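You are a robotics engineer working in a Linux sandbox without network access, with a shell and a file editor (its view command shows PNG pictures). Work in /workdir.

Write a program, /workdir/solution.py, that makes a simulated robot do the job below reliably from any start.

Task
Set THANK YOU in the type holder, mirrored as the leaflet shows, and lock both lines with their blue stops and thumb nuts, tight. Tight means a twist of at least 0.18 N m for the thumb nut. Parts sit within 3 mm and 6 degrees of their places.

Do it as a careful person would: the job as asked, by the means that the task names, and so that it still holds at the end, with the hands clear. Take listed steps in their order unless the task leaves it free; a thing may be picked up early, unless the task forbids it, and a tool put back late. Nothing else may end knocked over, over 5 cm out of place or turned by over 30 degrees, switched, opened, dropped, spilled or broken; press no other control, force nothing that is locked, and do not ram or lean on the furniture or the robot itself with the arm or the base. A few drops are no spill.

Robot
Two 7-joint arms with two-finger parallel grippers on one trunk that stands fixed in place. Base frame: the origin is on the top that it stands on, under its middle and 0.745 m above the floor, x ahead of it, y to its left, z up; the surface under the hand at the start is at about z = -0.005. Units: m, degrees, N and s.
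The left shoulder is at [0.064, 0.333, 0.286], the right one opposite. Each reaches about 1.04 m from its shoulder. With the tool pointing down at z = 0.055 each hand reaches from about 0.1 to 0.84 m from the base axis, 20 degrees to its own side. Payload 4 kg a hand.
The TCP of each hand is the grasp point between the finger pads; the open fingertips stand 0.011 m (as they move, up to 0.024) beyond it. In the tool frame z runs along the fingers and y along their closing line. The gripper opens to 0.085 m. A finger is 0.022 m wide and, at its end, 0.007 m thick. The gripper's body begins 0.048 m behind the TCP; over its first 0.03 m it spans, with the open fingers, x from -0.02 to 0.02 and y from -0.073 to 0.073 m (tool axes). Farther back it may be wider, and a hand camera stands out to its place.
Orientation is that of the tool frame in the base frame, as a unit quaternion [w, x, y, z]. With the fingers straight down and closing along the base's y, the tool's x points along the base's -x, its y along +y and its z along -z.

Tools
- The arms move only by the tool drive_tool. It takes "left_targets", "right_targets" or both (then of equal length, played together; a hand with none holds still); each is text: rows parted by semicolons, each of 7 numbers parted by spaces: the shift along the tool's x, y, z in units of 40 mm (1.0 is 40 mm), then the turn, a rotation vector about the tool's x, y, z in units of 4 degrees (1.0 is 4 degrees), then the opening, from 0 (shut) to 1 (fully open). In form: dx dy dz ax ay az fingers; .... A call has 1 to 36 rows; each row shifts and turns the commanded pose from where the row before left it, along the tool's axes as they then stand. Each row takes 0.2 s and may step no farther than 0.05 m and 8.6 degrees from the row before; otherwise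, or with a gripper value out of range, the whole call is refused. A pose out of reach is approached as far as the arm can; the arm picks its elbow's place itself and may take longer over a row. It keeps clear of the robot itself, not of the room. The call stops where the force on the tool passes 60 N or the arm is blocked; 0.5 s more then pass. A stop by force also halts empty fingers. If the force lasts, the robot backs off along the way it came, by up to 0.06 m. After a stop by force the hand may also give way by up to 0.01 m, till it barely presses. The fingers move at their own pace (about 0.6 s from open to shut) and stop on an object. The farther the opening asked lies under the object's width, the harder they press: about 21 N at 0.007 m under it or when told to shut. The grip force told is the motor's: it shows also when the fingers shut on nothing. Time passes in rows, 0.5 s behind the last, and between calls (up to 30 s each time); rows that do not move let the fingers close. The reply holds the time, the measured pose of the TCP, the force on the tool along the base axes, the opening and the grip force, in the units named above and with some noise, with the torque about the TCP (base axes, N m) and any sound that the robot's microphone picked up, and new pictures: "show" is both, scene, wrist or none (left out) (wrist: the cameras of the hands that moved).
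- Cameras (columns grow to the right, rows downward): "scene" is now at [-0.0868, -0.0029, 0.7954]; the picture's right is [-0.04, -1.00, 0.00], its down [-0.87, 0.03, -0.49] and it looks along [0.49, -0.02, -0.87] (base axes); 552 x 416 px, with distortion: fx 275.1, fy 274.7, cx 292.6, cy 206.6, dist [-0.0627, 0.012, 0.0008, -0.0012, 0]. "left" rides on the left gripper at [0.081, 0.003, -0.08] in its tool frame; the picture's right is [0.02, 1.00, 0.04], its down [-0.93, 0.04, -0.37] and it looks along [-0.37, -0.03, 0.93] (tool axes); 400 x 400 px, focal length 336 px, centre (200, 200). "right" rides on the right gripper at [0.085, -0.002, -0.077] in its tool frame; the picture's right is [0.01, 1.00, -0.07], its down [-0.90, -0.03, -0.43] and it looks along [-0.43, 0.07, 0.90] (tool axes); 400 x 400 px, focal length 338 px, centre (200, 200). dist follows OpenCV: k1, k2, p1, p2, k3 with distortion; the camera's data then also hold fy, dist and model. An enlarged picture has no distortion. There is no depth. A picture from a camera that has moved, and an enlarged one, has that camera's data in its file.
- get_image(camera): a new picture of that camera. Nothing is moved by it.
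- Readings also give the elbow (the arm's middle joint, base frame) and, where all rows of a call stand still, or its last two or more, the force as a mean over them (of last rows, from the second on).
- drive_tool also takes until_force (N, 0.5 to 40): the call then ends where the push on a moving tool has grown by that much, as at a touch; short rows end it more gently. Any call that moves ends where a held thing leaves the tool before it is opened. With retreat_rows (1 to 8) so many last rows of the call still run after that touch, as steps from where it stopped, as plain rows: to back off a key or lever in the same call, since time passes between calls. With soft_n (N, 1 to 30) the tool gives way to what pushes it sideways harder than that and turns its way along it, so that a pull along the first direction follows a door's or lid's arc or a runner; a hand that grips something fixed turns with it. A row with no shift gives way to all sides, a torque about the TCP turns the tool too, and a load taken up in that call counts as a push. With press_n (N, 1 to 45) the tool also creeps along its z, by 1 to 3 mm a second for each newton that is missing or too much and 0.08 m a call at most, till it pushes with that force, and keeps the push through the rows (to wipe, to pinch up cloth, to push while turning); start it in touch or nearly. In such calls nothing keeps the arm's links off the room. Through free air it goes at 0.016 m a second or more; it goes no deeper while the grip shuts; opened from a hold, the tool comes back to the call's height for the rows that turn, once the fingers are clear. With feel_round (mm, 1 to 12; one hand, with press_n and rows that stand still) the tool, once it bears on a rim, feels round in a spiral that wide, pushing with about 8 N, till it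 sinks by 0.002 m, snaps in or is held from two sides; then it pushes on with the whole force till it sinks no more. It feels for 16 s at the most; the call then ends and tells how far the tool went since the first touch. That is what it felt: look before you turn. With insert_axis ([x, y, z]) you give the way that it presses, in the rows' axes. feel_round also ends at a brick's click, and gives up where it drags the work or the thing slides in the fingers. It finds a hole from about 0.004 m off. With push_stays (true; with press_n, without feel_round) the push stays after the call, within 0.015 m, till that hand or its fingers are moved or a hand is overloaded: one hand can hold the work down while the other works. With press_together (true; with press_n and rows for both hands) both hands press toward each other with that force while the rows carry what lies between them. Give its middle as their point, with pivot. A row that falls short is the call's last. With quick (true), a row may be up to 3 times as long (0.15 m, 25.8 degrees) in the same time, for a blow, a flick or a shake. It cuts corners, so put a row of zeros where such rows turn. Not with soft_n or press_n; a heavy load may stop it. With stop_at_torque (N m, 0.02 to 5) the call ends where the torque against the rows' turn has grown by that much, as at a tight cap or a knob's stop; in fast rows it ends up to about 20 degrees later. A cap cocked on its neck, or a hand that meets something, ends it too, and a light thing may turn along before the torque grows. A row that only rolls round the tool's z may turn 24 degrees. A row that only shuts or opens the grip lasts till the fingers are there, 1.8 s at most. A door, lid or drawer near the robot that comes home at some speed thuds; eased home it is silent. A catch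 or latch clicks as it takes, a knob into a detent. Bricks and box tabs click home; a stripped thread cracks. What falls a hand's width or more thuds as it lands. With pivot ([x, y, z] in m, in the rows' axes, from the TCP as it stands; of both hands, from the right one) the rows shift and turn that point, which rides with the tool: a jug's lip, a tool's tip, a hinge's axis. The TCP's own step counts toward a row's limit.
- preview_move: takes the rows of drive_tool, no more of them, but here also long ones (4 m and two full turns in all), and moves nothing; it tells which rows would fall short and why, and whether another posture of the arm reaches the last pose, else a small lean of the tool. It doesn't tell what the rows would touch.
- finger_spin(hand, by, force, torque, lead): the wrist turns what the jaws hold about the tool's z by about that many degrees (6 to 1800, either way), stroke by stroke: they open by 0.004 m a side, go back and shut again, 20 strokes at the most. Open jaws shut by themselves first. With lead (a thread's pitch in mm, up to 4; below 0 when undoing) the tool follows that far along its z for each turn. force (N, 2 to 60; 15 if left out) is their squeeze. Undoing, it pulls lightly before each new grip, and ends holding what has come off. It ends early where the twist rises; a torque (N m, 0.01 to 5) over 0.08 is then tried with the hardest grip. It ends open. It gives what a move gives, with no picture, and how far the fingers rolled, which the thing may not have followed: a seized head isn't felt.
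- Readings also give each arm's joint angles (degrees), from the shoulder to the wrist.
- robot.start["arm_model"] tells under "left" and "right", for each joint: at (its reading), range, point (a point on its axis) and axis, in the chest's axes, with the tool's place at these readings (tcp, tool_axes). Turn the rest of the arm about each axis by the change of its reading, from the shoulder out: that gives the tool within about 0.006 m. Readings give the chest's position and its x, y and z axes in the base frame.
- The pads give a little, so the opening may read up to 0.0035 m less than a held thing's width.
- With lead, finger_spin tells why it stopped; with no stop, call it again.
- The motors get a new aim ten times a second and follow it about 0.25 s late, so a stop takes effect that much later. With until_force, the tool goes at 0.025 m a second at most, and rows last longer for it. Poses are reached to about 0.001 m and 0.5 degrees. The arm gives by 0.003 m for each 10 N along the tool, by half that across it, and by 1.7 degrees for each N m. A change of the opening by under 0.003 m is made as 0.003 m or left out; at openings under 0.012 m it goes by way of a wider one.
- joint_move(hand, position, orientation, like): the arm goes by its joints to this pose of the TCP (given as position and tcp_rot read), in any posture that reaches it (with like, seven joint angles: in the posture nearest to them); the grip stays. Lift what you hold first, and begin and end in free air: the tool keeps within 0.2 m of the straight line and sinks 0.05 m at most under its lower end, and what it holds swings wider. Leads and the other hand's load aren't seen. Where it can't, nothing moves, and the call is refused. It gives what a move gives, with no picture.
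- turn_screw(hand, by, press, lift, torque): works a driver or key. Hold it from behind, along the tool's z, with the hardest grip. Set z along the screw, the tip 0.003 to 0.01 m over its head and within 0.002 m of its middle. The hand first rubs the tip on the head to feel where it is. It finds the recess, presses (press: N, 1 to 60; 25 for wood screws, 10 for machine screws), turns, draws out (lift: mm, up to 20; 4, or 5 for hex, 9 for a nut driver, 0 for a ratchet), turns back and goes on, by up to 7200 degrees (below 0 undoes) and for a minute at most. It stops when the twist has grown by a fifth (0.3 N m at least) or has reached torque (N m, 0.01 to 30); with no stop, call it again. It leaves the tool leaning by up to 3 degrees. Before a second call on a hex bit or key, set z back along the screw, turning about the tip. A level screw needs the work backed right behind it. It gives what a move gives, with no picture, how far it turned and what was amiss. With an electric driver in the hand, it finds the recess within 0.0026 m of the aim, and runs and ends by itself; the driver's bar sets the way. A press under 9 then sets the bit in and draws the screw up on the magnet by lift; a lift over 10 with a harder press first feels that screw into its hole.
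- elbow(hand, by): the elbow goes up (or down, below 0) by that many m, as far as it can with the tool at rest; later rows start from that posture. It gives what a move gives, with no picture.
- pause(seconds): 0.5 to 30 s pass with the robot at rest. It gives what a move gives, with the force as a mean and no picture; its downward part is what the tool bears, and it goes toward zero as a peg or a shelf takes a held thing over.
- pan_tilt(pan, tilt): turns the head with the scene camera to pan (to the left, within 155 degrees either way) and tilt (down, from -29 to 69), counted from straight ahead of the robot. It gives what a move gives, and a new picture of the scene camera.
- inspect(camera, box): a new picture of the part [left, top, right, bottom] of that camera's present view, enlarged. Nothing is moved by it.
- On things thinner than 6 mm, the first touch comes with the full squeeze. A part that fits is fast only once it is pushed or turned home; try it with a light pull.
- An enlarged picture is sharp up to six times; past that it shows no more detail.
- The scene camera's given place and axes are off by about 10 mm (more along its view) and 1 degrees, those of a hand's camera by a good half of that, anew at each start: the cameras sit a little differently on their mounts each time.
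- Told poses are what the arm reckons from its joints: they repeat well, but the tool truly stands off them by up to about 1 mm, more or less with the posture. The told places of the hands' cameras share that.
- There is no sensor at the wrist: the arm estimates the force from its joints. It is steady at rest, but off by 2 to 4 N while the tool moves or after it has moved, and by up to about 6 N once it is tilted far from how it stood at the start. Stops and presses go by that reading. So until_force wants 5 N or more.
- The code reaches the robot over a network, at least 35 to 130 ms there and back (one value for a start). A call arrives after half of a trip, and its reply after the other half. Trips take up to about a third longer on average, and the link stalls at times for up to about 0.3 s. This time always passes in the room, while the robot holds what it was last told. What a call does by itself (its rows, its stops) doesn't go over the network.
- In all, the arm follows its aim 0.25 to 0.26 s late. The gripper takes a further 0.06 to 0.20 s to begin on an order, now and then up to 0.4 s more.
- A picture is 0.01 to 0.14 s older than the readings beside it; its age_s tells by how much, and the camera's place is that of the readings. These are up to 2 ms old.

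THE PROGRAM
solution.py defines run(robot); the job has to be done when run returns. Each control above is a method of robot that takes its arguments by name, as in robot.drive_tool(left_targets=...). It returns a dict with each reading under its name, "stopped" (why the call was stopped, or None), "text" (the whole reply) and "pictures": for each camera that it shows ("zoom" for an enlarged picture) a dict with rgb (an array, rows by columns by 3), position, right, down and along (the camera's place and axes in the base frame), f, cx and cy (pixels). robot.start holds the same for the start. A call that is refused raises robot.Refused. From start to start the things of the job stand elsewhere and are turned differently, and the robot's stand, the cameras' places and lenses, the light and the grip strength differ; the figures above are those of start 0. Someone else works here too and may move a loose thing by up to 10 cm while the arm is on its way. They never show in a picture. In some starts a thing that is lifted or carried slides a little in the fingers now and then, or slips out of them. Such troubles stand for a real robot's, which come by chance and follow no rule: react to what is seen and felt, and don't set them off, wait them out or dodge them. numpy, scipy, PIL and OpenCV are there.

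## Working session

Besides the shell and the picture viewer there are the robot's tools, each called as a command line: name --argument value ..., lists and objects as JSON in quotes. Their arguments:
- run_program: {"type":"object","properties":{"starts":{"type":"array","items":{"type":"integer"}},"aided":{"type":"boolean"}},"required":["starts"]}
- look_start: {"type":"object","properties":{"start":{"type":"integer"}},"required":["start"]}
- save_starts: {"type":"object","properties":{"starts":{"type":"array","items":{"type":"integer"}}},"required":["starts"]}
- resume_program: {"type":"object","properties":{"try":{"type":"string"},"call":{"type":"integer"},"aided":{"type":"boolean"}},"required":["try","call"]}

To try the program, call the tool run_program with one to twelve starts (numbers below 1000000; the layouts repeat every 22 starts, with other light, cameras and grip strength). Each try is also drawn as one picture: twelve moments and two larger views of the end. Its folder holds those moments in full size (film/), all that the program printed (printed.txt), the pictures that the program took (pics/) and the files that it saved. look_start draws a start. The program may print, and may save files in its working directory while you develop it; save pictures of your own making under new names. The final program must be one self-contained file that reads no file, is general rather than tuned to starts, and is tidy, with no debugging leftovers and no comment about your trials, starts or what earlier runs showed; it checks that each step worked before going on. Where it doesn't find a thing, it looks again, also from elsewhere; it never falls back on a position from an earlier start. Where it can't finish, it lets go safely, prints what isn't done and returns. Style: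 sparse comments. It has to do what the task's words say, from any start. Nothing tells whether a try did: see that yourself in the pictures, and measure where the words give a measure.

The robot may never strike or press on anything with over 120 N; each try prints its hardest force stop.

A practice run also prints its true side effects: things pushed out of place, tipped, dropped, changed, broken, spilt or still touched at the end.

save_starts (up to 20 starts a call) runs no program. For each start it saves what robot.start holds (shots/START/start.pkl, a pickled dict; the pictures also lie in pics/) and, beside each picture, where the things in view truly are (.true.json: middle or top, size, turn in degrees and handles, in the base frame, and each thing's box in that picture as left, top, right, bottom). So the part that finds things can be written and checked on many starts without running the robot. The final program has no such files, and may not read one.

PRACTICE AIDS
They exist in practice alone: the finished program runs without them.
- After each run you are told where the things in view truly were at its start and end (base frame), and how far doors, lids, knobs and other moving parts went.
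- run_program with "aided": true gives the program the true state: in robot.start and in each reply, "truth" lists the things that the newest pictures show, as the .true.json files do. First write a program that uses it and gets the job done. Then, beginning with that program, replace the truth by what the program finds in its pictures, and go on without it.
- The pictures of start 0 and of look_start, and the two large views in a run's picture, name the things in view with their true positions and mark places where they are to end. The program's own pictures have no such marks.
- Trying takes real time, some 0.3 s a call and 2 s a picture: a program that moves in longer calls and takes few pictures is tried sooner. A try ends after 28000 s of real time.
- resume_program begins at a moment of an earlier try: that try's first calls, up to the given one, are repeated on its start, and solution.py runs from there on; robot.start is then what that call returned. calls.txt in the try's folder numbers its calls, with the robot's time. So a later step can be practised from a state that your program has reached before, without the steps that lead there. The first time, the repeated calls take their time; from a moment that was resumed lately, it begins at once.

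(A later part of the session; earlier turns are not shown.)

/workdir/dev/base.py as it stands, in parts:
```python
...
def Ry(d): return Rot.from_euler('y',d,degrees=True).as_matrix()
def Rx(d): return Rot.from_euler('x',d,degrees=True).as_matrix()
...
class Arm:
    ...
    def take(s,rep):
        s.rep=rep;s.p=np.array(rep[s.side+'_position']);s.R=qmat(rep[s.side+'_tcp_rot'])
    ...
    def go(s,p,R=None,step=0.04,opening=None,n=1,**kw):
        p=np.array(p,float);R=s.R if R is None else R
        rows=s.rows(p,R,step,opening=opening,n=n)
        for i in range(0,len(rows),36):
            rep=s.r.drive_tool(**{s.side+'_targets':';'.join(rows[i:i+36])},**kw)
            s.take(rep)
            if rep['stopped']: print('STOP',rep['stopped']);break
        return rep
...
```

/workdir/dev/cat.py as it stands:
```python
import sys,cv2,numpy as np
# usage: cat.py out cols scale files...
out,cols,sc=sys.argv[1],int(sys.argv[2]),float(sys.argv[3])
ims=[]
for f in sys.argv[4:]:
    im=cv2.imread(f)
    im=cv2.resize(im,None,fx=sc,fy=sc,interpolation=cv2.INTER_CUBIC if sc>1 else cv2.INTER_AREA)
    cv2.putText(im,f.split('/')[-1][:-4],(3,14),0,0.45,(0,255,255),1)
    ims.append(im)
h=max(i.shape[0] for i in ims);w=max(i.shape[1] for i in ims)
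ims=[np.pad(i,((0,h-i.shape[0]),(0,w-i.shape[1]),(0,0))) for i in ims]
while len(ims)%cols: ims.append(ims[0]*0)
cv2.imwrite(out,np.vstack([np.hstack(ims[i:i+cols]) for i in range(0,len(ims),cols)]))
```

View /workdir/dev/a.png

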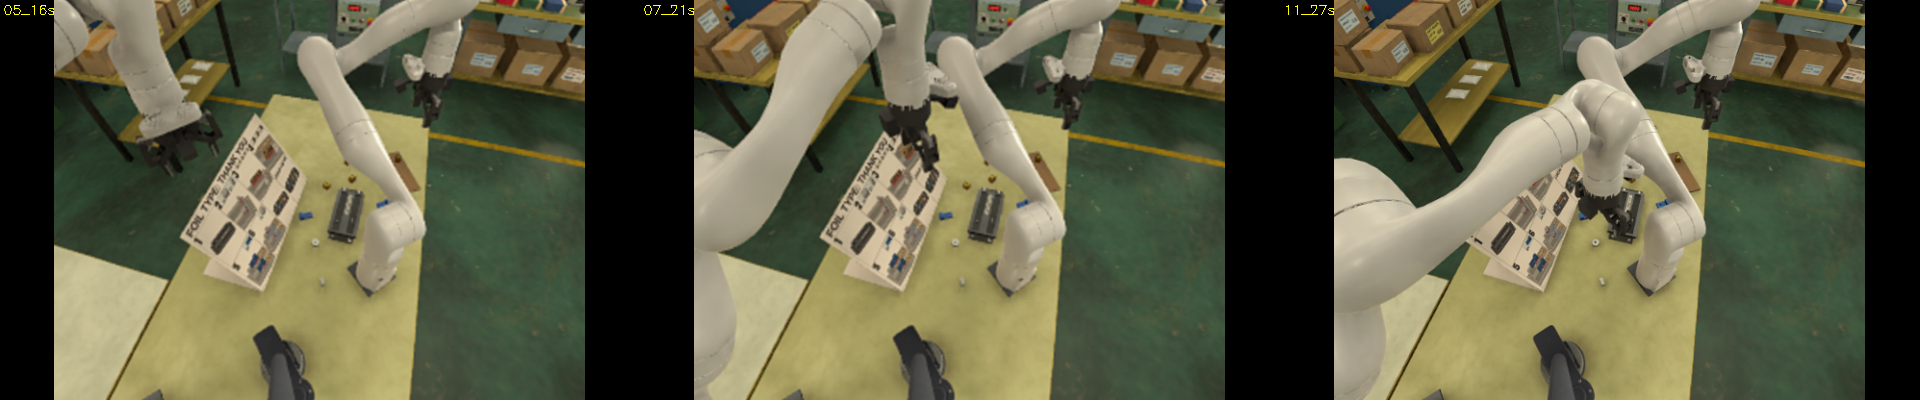

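```bash
mkdir -p /workdir/dev/src; cd /workdir; cat > dev/src/a_geo.py <<'E'
"""Sets THANK YOU in the type holder and locks both lines with stops and thumb nuts."""

import itertools

import cv2
import numpy as np
from scipy import ndimage
from scipy.optimize import least_squares
from scipy.spatial.transform import Rotation

MM = 0.001
X, Y, Z = np.eye(3)


# ---------------------------------------------------------------- geometry

def turn(axis, degrees):
    """Rotation matrix, or a stack of them, about an axis."""
    vector = np.multiply.outer(np.radians(degrees), axis)
    return Rotation.from_rotvec(vector).as_matrix()


def frame(position=(0, 0, 0), axes=np.eye(3)):
    """Homogeneous pose, or a stack of them."""
    position, axes = np.asarray(position, float), np.asarray(axes, float)
    pose = np.zeros(np.broadcast_shapes(position.shape[:-1], axes.shape[:-2]) + (4, 4))
    pose[..., :3, :3], pose[..., :3, 3], pose[..., 3, 3] = axes, position, 1
    return pose


def nudge(step):
    """Small pose change from a shift in m and a rotation vector in radians."""
    return frame(step[:3], cv2.Rodrigues(np.array(step[3:6], float))[0])


def inverse(pose):
    return np.linalg.inv(pose)


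def apply(pose, points):
    points = np.asarray(points, float)
    if points.ndim == 1:
        return pose[..., :3, :3] @ points + pose[..., :3, 3]
    return points @ np.swapaxes(pose[..., :3, :3], -1, -2) + pose[..., None, :3, 3]


def shifted(pose, vector):
    return frame(vector) @ pose


def length(vector):
    return np.linalg.norm(vector, axis=-1)


def unit(vector):
    return vector / np.maximum(length(vector), 1e-12)[..., None]


def wrap(degrees):
    return (degrees + 180) % 360 - 180


def bearing(vector):
    return np.degrees(np.arctan2(vector[..., 1], vector[..., 0]))


def angle_between(a, b):
    trace = np.sum(a[..., :3, :3] * b[..., :3, :3], axis=(-1, -2))
    return np.degrees(np.arccos(np.clip((trace - 1) / 2, -1, 1)))


def lean_of(tool):
    return np.degrees(np.arccos(np.clip(-tool[..., 2, 2], -1, 1)))


def pointing_down(heading):
    """Tool axes with the fingers down and the camera toward the heading."""
    return turn(Z, heading) @ np.diag([1.0, -1.0, -1.0])

E
cat > dev/kin_test.py <<'E'
exec(open('dev/src/a_geo.py').read())
import pickle
SHOULDER_Z, UPPER_ARM, FOREARM, HAND, SIDESTEP = 0.286, 0.4208, 0.3143, 0.3095, 0.0246
def ik(base,sign,tool):
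    wrist=tool[...,:3,3]-HAND*tool[...,:3,2]
    d=wrist-[*base,SHOULDER_Z]
    out=np.sqrt(np.maximum(length(d[...,:2])**2-SIDESTEP**2,1e-6))
    az=bearing(d)-np.degrees(np.arctan2(sign*SIDESTEP,out))
    span=np.hypot(out,d[...,2])
    bend=np.arccos(np.clip((span**2-UPPER_ARM**2-FOREARM**2)/(2*UPPER_ARM*FOREARM),-1,1))
    pitch=np.arctan2(out,d[...,2])-np.arctan2(FOREARM*np.sin(bend),UPPER_ARM+FOREARM*np.cos(bend))
    pitch,bend=np.degrees(pitch),np.degrees(bend)
    W=np.swapaxes(turn(Z,az)@turn(Y,pitch+bend),-1,-2)@tool[...,:3,:3]@turn(Z,180)
    twist=bearing(W[...,:,2]);flex=np.degrees(np.arccos(np.clip(W[...,2,2],-1,1)))
    roll=np.degrees(np.arctan2(W[...,2,1],-W[...,2,0]))
    return np.stack([-sign*az,pitch,0*az,bend,sign*twist,flex,sign*roll],-1)
def fk(m,q):
    T=np.eye(4)
    for p,a,d in zip(m['point'],m['axis'],np.array(q)-m['at']):
        T=T@frame(p)@frame(axes=turn(np.array(a),d))@frame(-np.array(p))
    return frame([0,0,.2859])@T@frame(m['tcp'],np.array(m['tool_axes']).T)
d=pickle.load(open('shots/0/start.pkl','rb'))
for side,s in(('left',1),('right',-1)):
    m=d['arm_model'][side]
    T=frame([0.4,0.1*s,0.05],turn(X,20)@pointing_down(40))
    q=ik(m['point'][0][:2],s,T);print(q.round(1),(fk(m,q)-T).round(4))
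E
python3 dev/kin_test.py
```

```text
[ 47.6  43.3  -0.   99.8  16.8  53.1 -99.6] [[-0.0001  0.0001 -0.     -0.0191]
 [ 0.0001  0.0001  0.     -0.0174]
 [ 0.     -0.      0.     -0.0001]
 [ 0.      0.      0.      0.    ]]
[ 24.   34.9   0.  122.6 -53.4  22.9  65.9] [[-0.0001  0.0001 -0.     -0.0103]
 [ 0.0001  0.0001 -0.      0.0237]
 [ 0.      0.     -0.     -0.0001]
 [ 0.      0.      0.      0.    ]]
```

```bash
cd /workdir; cat > dev/src/b_kin.py <<'E'

# ---------------------------------------------------------------- arm model

SHOULDER_Z, UPPER_ARM, FOREARM, HAND = 0.286, 0.4208, 0.3143, 0.3095
FULL_OPENING = 0.085


def elbow_up(base, tool):
    """Joint angles, elbow and wrist of an arm whose elbow is over its shoulder-wrist line."""
    shoulder = np.array([*base, SHOULDER_Z])
    wrist = tool[..., :3, 3] - HAND * tool[..., :3, 2]
    way = wrist - shoulder
    cosine = (length(way) ** 2 - UPPER_ARM ** 2 - FOREARM ** 2) / (2 * UPPER_ARM * FOREARM)
    bend = np.arccos(np.clip(cosine, -1, 1))
    pitch = np.arctan2(length(way[..., :2]), way[..., 2])
    pitch -= np.arctan2(FOREARM * np.sin(bend), UPPER_ARM + FOREARM * np.cos(bend))
    swing, pitch, bend = bearing(way), np.degrees(pitch), np.degrees(bend)
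    upper = turn(Z, swing) @ turn(Y, pitch)
    hand = np.swapaxes(upper @ turn(Y, bend), -1, -2) @ tool[..., :3, :3]
    twist = bearing(hand[..., :, 2])
    flex = np.degrees(np.arccos(np.clip(hand[..., 2, 2], -1, 1)))
    roll = np.degrees(np.arctan2(-hand[..., 2, 1], hand[..., 2, 0]))
    joints = np.stack([swing, pitch, 0 * swing, bend, twist, flex, roll], -1)
    return joints, shoulder + UPPER_ARM * upper[..., :, 2], wrist

E
cat dev/src/a_geo.py dev/src/b_kin.py dev/base.py > solution.py; cat >> solution.py <<'E'
import time
def run(robot):
    A=Arm(robot,'right');L=Arm(robot,'left')
    t0=time.time()
    def st(a,tag=''): print(tag,'%.0f'%(time.time()-t0),a.rep['time_s'],a.p,np.round(Rot.from_matrix(a.R@pointing_down(0).T).as_rotvec(degrees=True),1).tolist(),a.rep[a.side+'_joint angles'],a.rep[a.side+'_wrist_force'])
    def pv(a,p,R):
        rows=a.rows(np.array(p),R,step=0.3,ang=60)
        r=robot.preview_move(**{a.side+'_targets':';'.join(rows)});print('PV',p,len(rows),r['text'][-150:])
        return r
    def jm(a,p,R):
        s=1 if a.side=='left' else -1
        q=elbow_up((0.06,0.33*s),frame(p,R))[0]*[-s,1,s,1,s,1,s]
        print('like',q.round(1).tolist())
        try: a.jm(p,R,like=[float(v) for v in q]);st(a,'JM')
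        except robot.Refused as e: print('REF',e)
    D=pointing_down
    L.go(L.p+[0,0,0.15]);st(L)
    A.go(A.p+[0,0,0.12]);st(A)
    jm(L,[0.3,0.1,0.42],D(-45))
    jm(A,[0.25,-0.6,0.42],D(-55))
    A.go([0.35,-0.55,0.2],D(-40));st(A)
    for i in range(2):
        A.take(robot.drive_tool(right_targets='0 0 0 0 0 0 1'));st(A,'zero')
    for i in range(3):
        A.go([0.35,-0.55,0.2],D(-40));st(A,'corr')
    for i in range(3):
        A.take(robot.drive_tool(right_targets='0 0 0.005 0 0 0 1'));st(A,'0.2mm')
    for x in (0.30,0.29,0.28): pv(A,[x,-0.33,0.04],D(0))
    for x in (0.78,0.79,0.80): pv(A,[x,-0.33,0.04],D(0))
    A.go([0.3,-0.33,0.12],Ry(40)@D(0),opening=0.035);st(A)
    A.go([0.2,-0.33,0.12],Ry(40)@D(0));st(A)
    for x in (0.16,0.14,0.13,0.12): pv(A,[x,-0.33,0.02],Ry(40)@D(0))
    A.go([0.2,-0.33,0.12],Ry(30)@D(90));st(A)
    A.go([0.31,-0.33,0.1],D(90));st(A)
    A.go([0.31,-0.33,0.1],D(0));st(A)
    A.go([0.31,-0.33,0.1],Rx(-25)@D(-90));st(A)
    A.go([0.35,-0.55,0.2],D(-90));st(A)
    A.go([0.06,-0.65,0.3],D(-90));st(A)
    A.go([-0.09,-0.59,0.45],D(-120));st(A)
    L.go([0.15,-0.17,0.35],D(-90),opening=0.035);st(L)
    L.go([0.06,-0.17,0.15],D(-180));st(L)
    for y in (-0.2,-0.22,-0.24):
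        pv(L,[0.06,y,0.02],D(180))
    L.go([0.06,-0.17,0.15],Rx(-30)@D(-90));st(L)
    for y in (-0.22,-0.24,-0.25,-0.26):
        pv(L,[0.06,y,0.02],Rx(-30)@D(-90))
    L.go([0.15,-0.2,0.2],D(-90));st(L)
    L.go([0.23,-0.3,0.15],D(-50));st(L)
    for y in (-0.36,-0.38,-0.40): pv(L,[0.24,y,0.05],D(-50))
    L.go([0.24,-0.36,0.1],D(-50));st(L)
    L.go([0.24,-0.37,0.08],D(-50));st(L)
    L.go([0.24,-0.39,0.08],D(-50),show='both');st(L)
    L.go([0.23,-0.3,0.15],D(-50));st(L)
E
```

```text
(no output)
```

run_program --starts '[1]'

```text
start 1: the program ran to its end; ended at 66 s after 51 calls; force stops 0; side effects: none; picture: runs/006_start1/film.png
truly, at the start (base frame, m): letter h type middle [0.524, -0.72, 0.005], turned -179.0 degrees; letter a type middle [0.342, -0.686, 0.014], turned -130.0 degrees; letter n type middle [0.377, -0.644, 0.014], turned 49.0 degrees; letter k type middle [0.252, -0.594, 0.014], turned 113.0 degrees; letter y type middle [0.366, -0.491, 0.005], turned 7.0 degrees; letter o type middle [0.39, -0.399, 0.005], turned 110.0 degrees; letter u type middle [0.441, -0.527, 0.005], turned 17.0 degrees; short spacing block middle [0.119, -0.196, 0.003], turned -101.0 degrees; end stop middle [0.331, -0.276, 0.003], turned 73.0 degrees; thumb nut middle [0.232, -0.249, 0.0], turned 47.0 degrees; leaflet middle [0.395, -0.14, 0.126], turned -49.0 degrees; type board middle [0.306, -0.639, -0.001], turned -18.0 degrees
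truly, at the end (base frame, m): letter t type middle [0.157, -0.553, 0.005], turned 6.0 degrees; letter h type middle [0.524, -0.72, 0.005], turned -179.0 degrees; letter a type middle [0.342, -0.686, 0.014], turned -130.0 degrees; letter n type middle [0.377, -0.644, 0.014], turned 49.0 degrees; letter k type middle [0.252, -0.594, 0.014], turned 113.0 degrees; letter y type middle [0.366, -0.491, 0.005], turned 7.0 degrees; letter o type middle [0.39, -0.399, 0.005], turned 110.0 degrees; letter u type middle [0.441, -0.527, 0.005], turned 17.0 degrees; short spacing block middle [0.119, -0.196, 0.003], turned -101.0 degrees; end stop middle [0.331, -0.276, 0.003], turned 73.0 degrees; long spacing block middle [0.105, -0.418, 0.003], turned 133.0 degrees; end stop middle [0.226, -0.516, 0.003], turned -106.0 degrees; thumb nut middle [0.232, -0.249, 0.0], turned 47.0 degrees; thumb nut middle [0.179, -0.439, 0.0], turned 1.0 degrees; leaflet middle [0.395, -0.14, 0.126], turned -49.0 degrees; type board middle [0.306, -0.639, -0.001], turned -18.0 degrees
]
 26 39.9 [ 0.3505 -0.5505  0.2007] [-0.3, -0.1, -89.8] [-22.6, 15.0, 18.1, 111.0, -5.4, 54.8, -46.5] [0.2, -0.8, 0.3]
 27 43.0 [ 0.0603 -0.6497  0.2984] [0.3, -0.1, -90.2] [-51.6, 2.5, 40.9, 106.3, -1.9, 72.0, 3.0] [-0.2, -0.6, -0.2]
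 28 44.7 [-0.0891 -0.5891  0.4515] [-0.1, -0.0, -119.9] [-62.0, -4.9, 53.0, 82.8, 4.0, 100.0, -4.3] [-0.2, 0.2, 0.7]
 30 47.7 [ 0.151  -0.1708  0.3499] [0.0, 0.3, -89.7] [69.7, 29.0, -18.4, 61.5, 8.7, 90.9, 3.9] [-0.5, 2.2, -1.8]
 32 50.7 [ 0.06   -0.1696  0.1499] [0.0, 0.0, 179.7] [67.5, 40.3, -37.8, 88.2, 26.9, 60.9, 68.3] [0.2, 1.5, -0.3]
PV [0.06, -0.2, 0.02] 1 every row is in reach
PV [0.06, -0.22, 0.02] 1 25 m and 0.0 degrees; no clear posture reaches the last pose from here; it does with the tool turned by [-15.0, 0.0, 0.0] degrees about the base axes)
PV [0.06, -0.24, 0.02] 1 62 m and 0.0 degrees; no clear posture reaches the last pose from here; it does with the tool turned by [-30.0, 0.0, 0.0] degrees about the base axes)
 34 53.8 [ 0.0605 -0.1705  0.1505] [-24.0, -23.6, -87.4] [87.6, 22.7, -2.5, 122.0, 7.1, 5.0, -6.8] [0.4, 1.7, -4.1]
PV [0.06, -0.22, 0.02] 1 every row is in reach
PV [0.06, -0.24, 0.02] 1 every row is in reach
PV [0.06, -0.25, 0.02] 1 1 m and 0.0 degrees; no clear posture reaches the last pose from here; it does with the tool turned by [-11.0, -9.0, 5.0] degrees about the base axes)
PV [0.06, -0.26, 0.02] 1 7 m and 0.0 degrees; no clear posture reaches the last pose from here; it does with the tool turned by [-11.0, -9.0, 5.0] degrees about the base axes)
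 36 56.5 [ 0.1487 -0.1997  0.1998] [0.1, 0.1, -90.1] [76.7, 36.2, -6.6, 76.0, 4.2, 68.3, 6.5] [-0.9, -0.8, -1.7]
 37 58.4 [ 0.2309 -0.2997  0.1492] [0.1, -0.1, -50.2] [75.9, 55.2, 3.3, 47.0, -2.6, 77.9, -23.4] [-1.5, 0.1, -1.8]
PV [0.24, -0.36, 0.05] 1 every row is in reach
PV [0.24, -0.38, 0.05] 1 every row is in reach
PV [0.24, -0.4, 0.05] 1  m and 0.0 degrees; no clear posture reaches the last pose from here; it does with the tool turned by [-11.0, -10.0, 0.0] degrees about the base axes)
 38 59.8 [ 0.2402 -0.3601  0.1017] [0.1, -0.2, -49.7] [75.9, 71.4, 3.7, 20.2, -3.3, 88.5, -25.0] [-1.2, 1.4, -2.2]
 39 61.5 [ 0.2403 -0.3703  0.0772] [-0.2, 0.0, -50.2] [75.8, 75.8, 3.6, 14.4, -3.6, 89.7, -24.7] [-0.5, 1.7, -2.6]
 41 63.6 [ 0.2391 -0.378   0.0801] [-0.5, -0.2, -50.1] [76.0, 80.7, 18.1, 2.2, -18.1, 96.7, -25.3] [1.1, 1.9, -1.6]
 42 66.0 [ 0.2302 -0.3005  0.1491] [0.1, -0.1, -50.1] [81.2, 55.6, 18.0, 47.4, -14.8, 78.7, -17.8] [-0.8, 2.4, -1.0]
```

```bash
cd /workdir; cat $(ls -d runs/* | tail -1)/printed.txt | head -34
```

```text
 1 1.4 [ 0.3735 -0.0437  0.4053] [0.0, 0.2, 180.0] [44.1, 25.4, -10.8, 56.2, 4.6, 98.7, 126.9] [-0.4, -0.3, -2.3]
 2 2.5 [ 0.2078 -0.7813  0.409 ] [0.0, 0.4, 180.0] [-57.8, 23.2, 25.0, 59.8, -9.7, 98.6, -100.5] [0.2, 0.6, 0.9]
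like [43.8, 2.6, -0.0, 83.2, 0.0, 94.2, 1.2]
JM 6 9.6 [0.3    0.1003 0.4207] [0.1, -0.1, -45.2] [46.3, 2.4, 2.8, 83.3, 0.0, 94.2, 1.7] [0.4, -1.1, -2.2]
like [-54.9, 2.3, 0.0, 83.5, -0.0, 94.2, -0.1]
JM 9 15.4 [ 0.2502 -0.6     0.4199] [0.0, 0.2, -55.1] [-51.1, 2.3, 4.2, 83.4, -0.1, 94.5, 0.2] [-0.5, -1.0, 0.9]
 11 17.4 [ 0.3501 -0.5495  0.2003] [0.0, -0.4, -40.1] [-43.7, 15.0, -7.8, 110.7, 2.4, 54.1, -5.3] [-0.3, -0.5, 1.6]
zero 11 18.2 [ 0.3502 -0.5496  0.2008] [-0.1, -0.2, -40.0] [-43.6, 15.1, -7.8, 110.6, 2.4, 54.3, -5.3] [0.0, -0.6, 0.9]
zero 12 18.9 [ 0.3502 -0.5496  0.2008] [-0.1, -0.2, -40.0] [-43.6, 15.1, -7.8, 110.5, 2.4, 54.3, -5.3] [0.1, -0.4, 0.9]
corr 12 19.7 [ 0.3496 -0.5505  0.1996] [-0.1, -0.2, -40.1] [-43.8, 15.2, -7.7, 110.6, 2.4, 54.1, -5.2] [-0.6, 1.3, 0.2]
corr 13 20.5 [ 0.3506 -0.5499  0.1996] [0.1, 0.2, -40.0] [-43.5, 15.5, -7.7, 110.2, 2.5, 54.8, -5.4] [-0.8, 0.3, 0.4]
corr 13 21.2 [ 0.3504 -0.5499  0.2005] [0.1, 0.2, -40.1] [-43.5, 15.4, -7.7, 110.1, 2.5, 54.9, -5.4] [-1.2, 0.0, 0.8]
0.2mm 14 22.0 [ 0.3504 -0.5499  0.2005] [0.1, 0.2, -40.1] [-43.5, 15.4, -7.7, 110.1, 2.5, 54.9, -5.4] [-1.2, 0.0, 0.9]
0.2mm 14 22.8 [ 0.3496 -0.5507  0.1994] [0.1, 0.2, -40.1] [-43.7, 15.5, -7.7, 110.2, 2.5, 54.8, -5.2] [-0.7, 0.2, 1.5]
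0.2mm 15 23.5 [ 0.3497 -0.5507  0.1995] [0.1, 0.2, -40.1] [-43.6, 15.5, -7.7, 110.2, 2.5, 54.8, -5.3] [-0.7, 0.3, 1.5]
PV [0.3, -0.33, 0.04] 1 every row is in reach
PV [0.29, -0.33, 0.04] 1 every row is in reach
PV [0.28, -0.33, 0.04] 1 012 m and 2.0 degrees; no clear posture reaches the last pose from here; it does with the tool turned by [15.0, 0.0, 0.0] degrees about the base axes)
PV [0.78, -0.33, 0.04] 2 every row is in reach
PV [0.79, -0.33, 0.04] 2 every row is in reach
PV [0.8, -0.33, 0.04] 2 05 m and 0.0 degrees; no clear posture reaches the last pose from here; it does with the tool turned by [0.0, -15.0, 0.0] degrees about the base axes)
 17 25.9 [ 0.2986 -0.3292  0.1196] [-0.2, 39.7, 0.4] [-13.6, 40.2, -20.4, 107.1, 9.2, 75.0, -12.2] [-1.3, -1.8, 1.0]
 18 27.2 [ 0.2003 -0.3311  0.1208] [-0.1, 39.9, 0.0] [-15.7, 32.9, -20.8, 125.5, 8.2, 63.8, -12.4] [-1.0, -2.0, 0.0]
PV [0.16, -0.33, 0.02] 1 every row is in reach
PV [0.14, -0.33, 0.02] 1 every row is in reach
PV [0.13, -0.33, 0.02] 1 every row is in reach
PV [0.12, -0.33, 0.02] 1 every row is in reach
 20 30.4 [ 0.1997 -0.3295  0.119 ] [23.8, 23.5, 88.0] [-38.4, 34.4, -52.3, 131.1, 21.6, 59.7, 58.0] [-0.2, -0.6, 0.2]
 21 31.9 [ 0.3113 -0.3303  0.1   ] [-0.1, 0.1, 89.6] [-39.1, 23.3, -49.2, 137.1, 34.6, 32.0, 51.6] [-0.5, 0.3, 1.0]
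 22 34.8 [ 0.3092 -0.3302  0.0995] [0.1, -0.1, 0.1] [-19.2, 17.1, -22.7, 138.1, 14.4, 26.7, -15.5] [-0.8, -1.0, 1.4]
 24 37.8 [ 0.3102 -0.3296  0.1002] [-19.7, -19.5, -88.5] [55.5, 26.1, 36.7, 135.8, 15.0, 32.8, -123.9] [-0.5, -1.1, 1.0]
 26 39.9 [ 0.3505 -0.5505  0.2007] [-0.3, -0.1, -89.8] [-22.6, 15.0, 18.1, 111.0, -5.4, 54.8, -46.5] [0.2, -0.8, 0.3]
 27 43.0 [ 0.0603 -0.6497  0.2984] [0.3, -0.1, -90.2] [-51.6, 2.5, 40.9, 106.3, -1.9, 72.0, 3.0] [-0.2, -0.6, -0.2]
 28 44.7 [-0.0891 -0.5891  0.4515] [-0.1, -0.0, -119.9] [-62.0, -4.9, 53.0, 82.8, 4.0, 100.0, -4.3] [-0.2, 0.2, 0.7]
```

```bash
cd /workdir; cat dev/src/a_geo.py dev/src/b_kin.py dev/base.py > solution.py; cat >> solution.py <<'E'
def run(robot):
    A=Arm(robot,'right');L=Arm(robot,'left')
    def jm(a,p,R):
        s=1 if a.side=='left' else -1
        q=elbow_up((0.06,0.33*s),frame(p,R))[0]*[-s,1,s,1,s,1,s]
        a.jm(p,R,like=[float(v) for v in q])
    D=pointing_down
    A.go(A.p+[0,0,0.05])
    p0=np.array([0.33,-0.12,0.15]);R0=D(0)
    jm(A,p0,R0)
    cmd=p0.copy()
    def mv(d,n=1,tag='',op=0,extra=0,**kw):
        d=np.array(d)*MM;cmd[:]+=d
        row='%f %f %f 0 0 0 %f'%(*(R0.T@d/0.04/n),op)
        A.take(robot.drive_tool(right_targets=';'.join([row]*n+['0 0 0 0 0 0 %f'%op]*extra),**kw))
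        print(tag,(d/MM).tolist(),A.rep['time_s'],'z %.4f'%A.p[2],'err',((A.p-cmd)/MM).round(1).tolist(),np.round(Rot.from_matrix(A.R@R0.T).as_rotvec(degrees=True),1).tolist(),A.rep['right_wrist_force'],A.rep['stopped'] or '')
    mv([0,0,0],4)
    for i in range(4):
        mv([20,10,-30],2);mv([-20,20,10],2);mv([0,-30,20],2)
    mv([0,0,-70],4)
    for i in range(8): mv([0,0,-3],1,'step')
    for i in range(4): mv([0,0,-3],4,'slow')
    mv([0,0,-40],10,'touch',until_force=6);print(A.rep['text'][:200],[k for k in A.rep if k not in robot.start])
    cmd[:]=A.p
    mv([0,0,0],2,'zero');mv([0,0,0],2,'zero')
    for i in range(4): mv([0,0,-1],1,'push',extra=2)
    mv([0,0,0],2,'zero')
    for i in range(8): mv([0,0,1],1,'up',extra=2)
    mv([0,0,60],3,show='wrist')
    for op in (0.15,0.25,0.4,0.6,1.0):
        mv([0,0,0],3,op=op,show='wrist');print(A.rep['right_opening'])
        mv([0,0,-50],2,op=op)
        mv([0,0,-40],10,'touch',op=op,until_force=6);cmd[:]=A.p
        mv([0,0,0],3,op=op)
        mv([0,0,60],3,op=op)
E
```

```text
(no output)
```

run_program --starts '[0]'

```text
start 0: the program ran to its end; ended at 88 s after 70 calls; force stops 0; side effects: none; picture: runs/007_start0/film.png
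truly, at the start (base frame, m): letter t type middle [0.449, 0.152, 0.015], turned 76.0 degrees; letter h type middle [0.363, 0.185, 0.007], turned -166.0 degrees; letter a type middle [0.563, -0.002, 0.007], turned 93.0 degrees; letter n type middle [0.625, 0.111, 0.007], turned 153.0 degrees; letter k type middle [0.51, -0.049, 0.007], turned -154.0 degrees; letter y type middle [0.414, -0.128, 0.007], turned -105.0 degrees; letter o type middle [0.45, 0.231, 0.007], turned -159.0 degrees; letter u type middle [0.526, 0.27, 0.007], turned -104.0 degrees; short spacing block middle [0.131, -0.263, 0.004], turned -91.0 degrees; end stop middle [0.206, -0.115, 0.004], turned -133.0 degrees; long spacing block middle [0.3, -0.238, 0.004], turned -107.0 degrees; end stop middle [0.224, 0.013, 0.007], turned 120.0 degrees; thumb nut middle [0.289, 0.127, 0.001], turned -111.0 degrees; thumb nut middle [0.423, -0.073, 0.001], turned 105.0 degrees; leaflet middle [0.295, 0.29, 0.121], turned 39.0 degrees; type board middle [0.527, 0.158, -0.001], turned 31.0 degrees
truly, at the end (base frame, m): letter t type middle [0.449, 0.152, 0.015], turned 76.0 degrees; letter h type middle [0.363, 0.185, 0.007], turned -166.0 degrees; letter a type middle [0.563, -0.002, 0.007], turned 93.0 degrees; letter n type middle [0.625, 0.111, 0.007], turned 153.0 degrees; letter k type middle [0.51, -0.049, 0.007], turned -154.0 degrees; letter y type middle [0.414, -0.128, 0.007], turned -105.0 degrees; letter o type middle [0.45, 0.231, 0.007], turned -159.0 degrees; letter u type middle [0.526, 0.27, 0.007], turned -104.0 degrees; short spacing block middle [0.131, -0.263, 0.004], turned -91.0 degrees; end stop middle [0.206, -0.115, 0.004], turned -133.0 degrees; long spacing block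 middle [0.3, -0.238, 0.004], turned -107.0 degrees; end stop middle [0.224, 0.013, 0.007], turned 120.0 degrees; thumb nut middle [0.289, 0.127, 0.001], turned -111.0 degrees; thumb nut middle [0.423, -0.073, 0.001], turned 105.0 degrees; leaflet middle [0.295, 0.29, 0.121], turned 39.0 degrees; type board middle [0.527, 0.158, -0.001], turned 31.0 degrees
] [0.1, -0.2, -0.2] [1.2, 1.6, 0.4] 
 [0.0, 0.0, 0.0] 64.6 z 0.0795 err [-0.5, -0.2, 0.4] [0.1, -0.2, -0.2] [1.2, 1.6, 0.7] 
0.0207
 [0.0, 0.0, -50.0] 65.6 z 0.0292 err [-0.2, 0.4, 0.1] [0.0, 0.0, -0.2] [0.3, 0.3, 1.5] 
touch [0.0, 0.0, -40.0] 67.0 z 0.0188 err [-0.1, 0.5, 29.7] [0.0, 0.0, -0.1] [0.3, 1.1, 1.7] stopped in row 4 (right hand): the force on the tool changed by as much as was asked; the commanded pose now lies on the row's line, as far along as the tool got
 [0.0, 0.0, 0.0] 68.2 z 0.0188 err [0.2, 0.1, 0.0] [0.0, 0.0, -0.2] [0.7, 1.1, 1.1] 
 [0.0, 0.0, 60.0] 69.3 z 0.0787 err [0.0, -0.6, -0.1] [0.0, -0.1, -0.1] [0.3, 1.2, 0.4] 
 [0.0, 0.0, 0.0] 70.7 z 0.0787 err [0.3, -0.6, -0.1] [0.0, -0.1, -0.1] [0.1, 1.4, 0.6] 
0.034
 [0.0, 0.0, -50.0] 71.6 z 0.0284 err [-0.6, -0.4, -0.4] [0.0, 0.0, -0.2] [0.3, 1.1, -0.8] 
touch [0.0, 0.0, -40.0] 73.1 z 0.0180 err [-0.1, 0.0, 29.2] [0.0, -0.1, -0.1] [0.4, 1.4, 1.0] stopped in row 5 (right hand): the force on the tool changed by as much as was asked; the commanded pose now lies on the row's line, as far along as the tool got
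 [0.0, 0.0, 0.0] 74.3 z 0.0180 err [-0.1, -0.1, 0.0] [0.0, -0.1, -0.1] [0.2, 1.0, 0.4] 
 [0.0, 0.0, 60.0] 75.4 z 0.0788 err [-0.1, -1.2, 0.8] [0.0, -0.2, -0.2] [1.5, 0.4, 1.0] 
 [0.0, 0.0, 0.0] 76.8 z 0.0778 err [-0.1, -0.9, -0.2] [0.1, -0.2, -0.2] [1.3, 0.2, 0.4] 
0.0507
 [0.0, 0.0, -50.0] 77.7 z 0.0273 err [0.1, -0.4, -0.7] [0.0, -0.1, -0.2] [1.2, 1.0, 1.5] 
touch [0.0, 0.0, -40.0] 79.3 z 0.0156 err [0.1, 0.0, 27.6] [0.0, -0.1, -0.1] [-0.6, 1.8, 1.2] stopped in row 5 (right hand): the force on the tool changed by as much as was asked; the commanded pose now lies on the row's line, as far along as the tool got
 [0.0, 0.0, 0.0] 80.5 z 0.0156 err [0.0, 0.0, 0.0] [0.0, -0.2, -0.2] [-0.5, 1.8, 0.7] 
 [0.0, 0.0, 60.0] 81.6 z 0.0758 err [-0.4, -0.9, 0.2] [0.1, -0.3, -0.2] [0.4, 1.6, 0.4] 
 [0.0, 0.0, 0.0] 83.2 z 0.0758 err [-0.3, -0.7, 0.2] [0.1, 0.1, -0.1] [0.2, 1.6, 0.7] 
0.0847
 [0.0, 0.0, -50.0] 84.1 z 0.0252 err [-0.2, -0.2, -0.4] [0.1, 0.1, -0.1] [-0.5, 1.9, -0.1] 
touch [0.0, 0.0, -40.0] 86.1 z 0.0056 err [0.2, -0.1, 20.0] [0.0, 0.0, -0.1] [0.7, 2.5, 2.0] stopped in row 7 (right hand): the force on the tool changed by as much as was asked; the commanded pose now lies on the row's line, as far along as the tool got
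 [0.0, 0.0, 0.0] 87.3 z 0.0057 err [0.0, -0.1, 0.1] [0.0, 0.0, -0.1] [1.0, 2.6, 1.4] 
 [0.0, 0.0, 60.0] 88.4 z 0.0663 err [-0.2, -0.8, 0.7] [0.2, 0.0, -0.1] [0.9, 2.2, 1.0]
```

```bash
cd /workdir; cat $(ls -d runs/* | tail -1)/printed.txt | head -42;  python3 dev/cat.py dev/a.png 3 1 $(ls $(ls -d runs/* | tail -1)/pics/*.png | tail -6)
```

```text
 [0.0, 0.0, 0.0] 12.6 z 0.1500 err [-0.2, -0.3, 0.0] [0.2, 0.2, -0.2] [-0.3, 0.7, 1.6] 
 [20.0, 10.0, -30.0] 13.7 z 0.1197 err [-0.1, -0.1, -0.3] [0.1, -0.1, -0.2] [0.3, 2.0, 0.5] 
 [-20.0, 20.0, 10.0] 14.7 z 0.1301 err [-0.4, 0.3, 0.1] [0.0, -0.2, -0.2] [-0.4, 0.9, -0.2] 
 [0.0, -30.0, 20.0] 15.6 z 0.1506 err [-0.4, -0.4, 0.6] [0.2, -0.2, -0.2] [0.3, 1.8, 0.4] 
 [20.0, 10.0, -30.0] 16.6 z 0.1194 err [0.3, -0.5, -0.6] [0.0, 0.0, -0.2] [1.5, 1.0, 1.1] 
 [-20.0, 20.0, 10.0] 17.5 z 0.1302 err [0.1, 0.0, 0.2] [0.0, -0.2, -0.1] [0.2, 1.2, 0.5] 
 [0.0, -30.0, 20.0] 18.5 z 0.1502 err [-0.2, -0.6, 0.2] [0.2, -0.1, -0.1] [-0.2, 1.6, 0.0] 
 [20.0, 10.0, -30.0] 19.4 z 0.1199 err [-0.2, -0.3, -0.1] [0.0, 0.0, -0.2] [0.3, 1.4, 0.8] 
 [-20.0, 20.0, 10.0] 20.4 z 0.1296 err [-0.1, -0.1, -0.4] [0.0, -0.2, -0.1] [-0.4, 0.4, 1.2] 
 [0.0, -30.0, 20.0] 21.3 z 0.1498 err [-0.5, -0.2, -0.2] [0.2, -0.2, -0.2] [1.0, 0.9, 0.3] 
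 [20.0, 10.0, -30.0] 22.3 z 0.1193 err [0.2, 0.2, -0.7] [0.0, 0.0, -0.2] [-0.7, 1.9, 1.2] 
 [-20.0, 20.0, 10.0] 23.2 z 0.1303 err [-0.4, 0.1, 0.3] [0.0, -0.2, -0.1] [-0.1, 2.1, 1.9] 
 [0.0, -30.0, 20.0] 24.2 z 0.1498 err [0.0, -0.7, -0.2] [0.2, -0.1, -0.2] [-0.6, 1.1, 0.0] 
 [0.0, 0.0, -70.0] 25.6 z 0.0798 err [0.1, 0.2, -0.2] [0.0, 0.0, -0.1] [-0.8, 1.7, 1.3] 
step [0.0, 0.0, -3.0] 26.3 z 0.0770 err [0.0, 0.4, 0.0] [0.1, -0.1, -0.2] [0.6, 1.1, 0.7] 
step [0.0, 0.0, -3.0] 27.1 z 0.0741 err [-0.1, 0.2, 0.1] [0.1, -0.1, -0.2] [-0.6, 1.6, 1.1] 
step [0.0, 0.0, -3.0] 27.8 z 0.0708 err [0.1, 0.4, -0.2] [0.1, -0.1, -0.2] [0.8, 0.8, 0.1] 
step [0.0, 0.0, -3.0] 28.6 z 0.0679 err [0.1, -0.4, -0.1] [0.1, -0.1, -0.1] [1.6, 1.2, -0.1] 
step [0.0, 0.0, -3.0] 29.3 z 0.0646 err [0.2, 0.5, -0.4] [0.0, -0.1, -0.1] [1.0, 0.6, 0.1] 
step [0.0, 0.0, -3.0] 30.1 z 0.0620 err [-0.1, 0.1, 0.0] [0.1, -0.1, -0.2] [1.1, 1.8, 1.4] 
step [0.0, 0.0, -3.0] 30.8 z 0.0587 err [-0.2, 0.2, -0.3] [0.1, -0.1, -0.2] [1.2, 0.4, 0.6] 
step [0.0, 0.0, -3.0] 31.6 z 0.0559 err [-0.1, 0.2, -0.1] [0.1, -0.1, -0.2] [0.7, 0.6, 0.1] 
slow [0.0, 0.0, -3.0] 32.9 z 0.0530 err [-0.3, 0.0, 0.0] [0.1, -0.1, -0.2] [0.1, 1.3, 1.2] 
slow [0.0, 0.0, -3.0] 34.3 z 0.0496 err [-0.4, 0.0, -0.4] [0.1, -0.1, -0.2] [-0.5, 1.3, -0.1] 
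slow [0.0, 0.0, -3.0] 35.6 z 0.0466 err [-0.2, 0.0, -0.4] [0.1, -0.1, -0.2] [0.0, 0.9, 0.6] 
slow [0.0, 0.0, -3.0] 37.0 z 0.0433 err [-0.5, 0.1, -0.7] [0.0, -0.1, -0.2] [0.5, 2.2, -0.1] 
touch [0.0, 0.0, -40.0] 39.1 z 0.0187 err [0.2, 0.3, 14.7] [0.0, -0.1, -0.2] [-0.9, 1.6, 2.3] stopped in row 8 (right hand): the force on the tool changed by as much as was asked; the commanded pose now lies on the row's line, as far along as the tool got
time_s: 39.1
left_position: [0.4471, 0.3089, 0.2783]
left_tcp_rot: [0.001, 0.0, 1.0, 0.0]
left_wrist_force: [0.0, 0.0, -0.1]
left_ft_torque: [0.0, 0.01, 0.0]
left_opening: 0.0851
left_grip_force: 0.1
 ["right joints allow a turn about the tool's z of", 'stopped in row 8 (right hand)']
zero [0.0, 0.0, 0.0] 40.1 z 0.0188 err [0.1, 0.1, 0.1] [0.1, -0.1, -0.2] [-0.9, 2.0, 1.8] 
zero [0.0, 0.0, 0.0] 41.1 z 0.0188 err [0.1, 0.1, 0.1] [0.1, -0.1, -0.2] [-0.8, 2.2, 1.9] 
push [0.0, 0.0, -1.0] 42.2 z 0.0187 err [0.1, 0.1, 1.0] [0.1, -0.1, -0.2] [-0.9, 1.5, 4.1] 
push [0.0, 0.0, -1.0] 43.4 z 0.0187 err [0.1, 0.1, 2.0] [0.1, -0.1, -0.2] [-1.4, 1.2, 6.5] 
push [0.0, 0.0, -1.0] 44.5 z 0.0187 err [0.1, 0.1, 3.0] [0.1, -0.1, -0.2] [-1.8, 1.1, 9.5] 
push [0.0, 0.0, -1.0] 45.7 z 0.0187 err [0.1, 0.1, 4.0] [0.1, -0.1, -0.2] [-2.1, 0.6, 11.8] 
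zero [0.0, 0.0, 0.0] 46.6 z 0.0187 err [0.1, 0.1, 4.0] [0.1, -0.1, -0.2] [-2.2, 0.9, 11.9] 
```

View /workdir/dev/a.png

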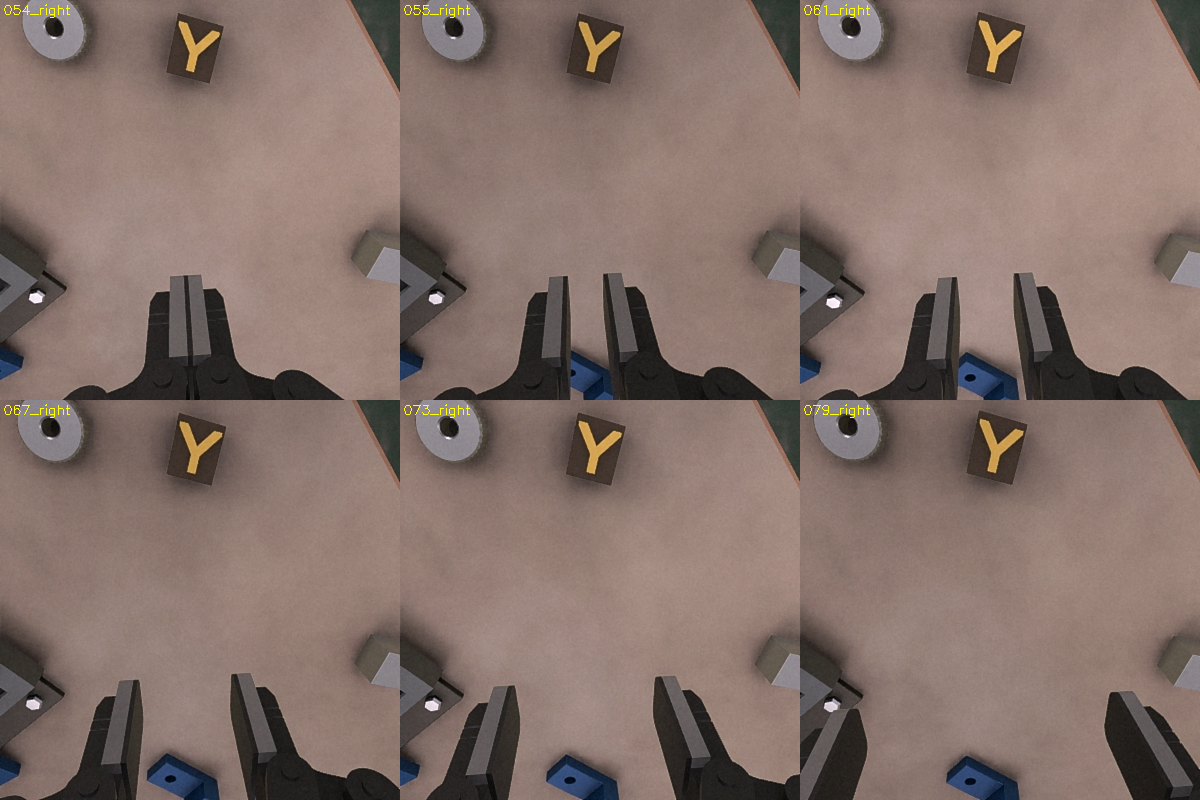

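```bash
cd /workdir; cat > dev/src/c_view.py <<'E'

# ---------------------------------------------------------------- pictures

class View:
    """A picture with its camera. `fix` corrects the told camera pose, in the camera's axes."""

    def __init__(self, picture, fix=np.eye(4)):
        self.rgb = np.asarray(picture["rgb"], np.uint8)
        self.height, self.width = self.rgb.shape[:2]
        axes = np.column_stack([picture[key] for key in ("right", "down", "along")])
        self.told = frame(picture["position"], Rotation.from_matrix(axes).as_matrix())
        self.focal = np.array([picture["f"], picture.get("fy", picture["f"])], float)
        self.centre = np.array([picture["cx"], picture["cy"]], float) - 0.5
        self.distortion = picture.get("dist")
        self._tones = {}
        self.correct(fix)

    def correct(self, fix):
        self.pose = self.told @ fix
        self.eye = self.pose[:3, 3]

    def project(self, points):
        local = (np.asarray(points) - self.eye) @ self.pose[:3, :3]
        flat = local[..., :2] / np.maximum(local[..., 2:], 1e-3)
        if self.distortion is not None:
            square = np.minimum(np.sum(flat ** 2, -1, keepdims=True), 2.5)
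            flat = flat * (1 + self.distortion[0] * square + self.distortion[1] * square ** 2)
        return self.centre + self.focal * flat

    def shows(self, pixels, margin=2):
        return np.all((pixels >= margin) & (pixels < [self.width - margin, self.height - margin]), -1)

    def rays(self, pixels):
        flat = (np.asarray(pixels, float) - self.centre) / self.focal
        return unit(np.concatenate([flat, np.ones_like(flat[..., :1])], -1)) @ self.pose[:3, :3].T

    def at_height(self, point, z):
        """Where the line of sight through a point has the height z."""
        ray = np.asarray(point) - self.eye
        return self.eye + ray * (z - self.eye[2]) / ray[..., 2:]

    def pixels_per_m(self, point):
        return self.focal[0] / max((point - self.eye) @ self.pose[:3, 2], 0.02)

    def tones(self, blur):
        """Smoothed logarithmic colours, in which an edge is as strong in shade as in light."""
        if blur not in self._tones:
            smooth = cv2.GaussianBlur(self.rgb.astype(np.float32), (0, 0), blur)
            self._tones[blur] = np.log(smooth + 40)
        return self._tones[blur]

    def rectified(self, points):
        """The colours at a grid of points, and which of the points are in the picture."""
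        pixels = self.project(points)
        return sample(self.rgb, pixels), self.shows(pixels)


def sample(image, pixels):
    pixels = np.clip(pixels, -9, 9999).astype(np.float32)
    return cv2.remap(image, pixels[..., 0], pixels[..., 1], cv2.INTER_LINEAR,
                     borderMode=cv2.BORDER_REPLICATE)


def level_grid(centre, half, step):
    ticks = np.arange(-half, half + step / 2, step)
    x, y = np.meshgrid(ticks, ticks)
    return np.stack([x, y, 0 * x], -1) + centre

E
cat > dev/dv.py <<'E'
import glob,json,os,sys,pickle
for f in sorted(glob.glob('/workdir/dev/src/[a-y]_*.py')): exec(compile(open(f).read(),f,'exec'))
np.set_printoptions(suppress=True,precision=4,linewidth=170)
def loadpic(f):
    d=json.load(open(f[:-4]+'.json'));d['rgb']=cv2.imread(f)[:,:,::-1].copy();return d
def lastrun(start=None):
    return sorted(glob.glob('/workdir/runs/*'+('' if start is None else '_start%d'%start)))[-1]
def save(name,rgb): cv2.imwrite('/workdir/dev/'+name+'.png',np.ascontiguousarray(rgb[:,:,::-1]))
def tile(ims,cols):
    h=max(i.shape[0] for i in ims);w=max(i.shape[1] for i in ims)
    ims=[np.pad(i,((0,h-i.shape[0]),(0,w-i.shape[1]),(0,0))) for i in ims]
    while len(ims)%cols: ims.append(ims[0]*0)
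    return np.vstack([np.hstack(ims[i:i+cols]) for i in range(0,len(ims),cols)])
E
python3 - <<'E'
exec(open('/workdir/dev/dv.py').read())
V={n:View(loadpic(f'runs/004_start0/pics/{n}_zoom.png')) for n in('015','016','047','048','020','023','027','030','034','037')}
def tri(*obs):
    A=np.zeros((3,3));b=np.zeros(3)
    for n,uv in obs:
        r=V[n].rays(uv);M=np.eye(3)-np.outer(r,r);A+=M;b+=M@V[n].eye
    return np.linalg.solve(A,b)
def pl(n,uv,z): return V[n].at_height(V[n].eye+V[n].rays(uv),z)
z=0.011
a=pl('016',(116,314),z);b=pl('016',(294,290),z);c=pl('015',(63,102),z);d=pl('015',(246,84),z)
H=frame((a+b)/2,turn(Z,bearing((a+b-c-d))));print(H[:3,3],bearing(H[:3,0]))
for n,name,pts in (('016','chan',[(116,314),(174,306),(236,298),(294,290)]),('015','chan',[(63,102),(124,96),(186,90),(246,84)]),('016','body',[(86,338),(326,303)]),('015','body',[(29,86),(274,62)]),('016','label',[(163,74),(191,71),(187,277),(215,274)]),('015','studfoot',[(109,221),(223,170)]),('015','bolt',[(80,65),(217,50)]),('016','bolt',[(140,345),(275,325)])):
    print(name,[(apply(inverse(H),pl(n,p,z))*1000).round(1)[:2].tolist() for p in pts])
E
```

```text
[0.4054 0.1053 0.011 ] 40.341109008043645
chan [[-0.3, -35.7], [-0.2, -12.7], [0.2, 12.2], [0.3, 35.7]]
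chan [[-163.7, -36.4], [-163.5, -12.4], [-163.4, 12.2], [-163.3, 36.4]]
body [[7.3, -48.5], [7.4, 48.0]]
body [[-171.2, -48.7], [-170.9, 48.7]]
label [[-92.0, -5.7], [-91.9, 5.4], [-10.9, -6.2], [-10.5, 5.0]]
studfoot [[-115.3, -24.3], [-130.3, 23.0]]
bolt [[-177.4, -28.0], [-177.9, 26.5]]
bolt [[13.2, -27.9], [13.2, 26.4]]
```

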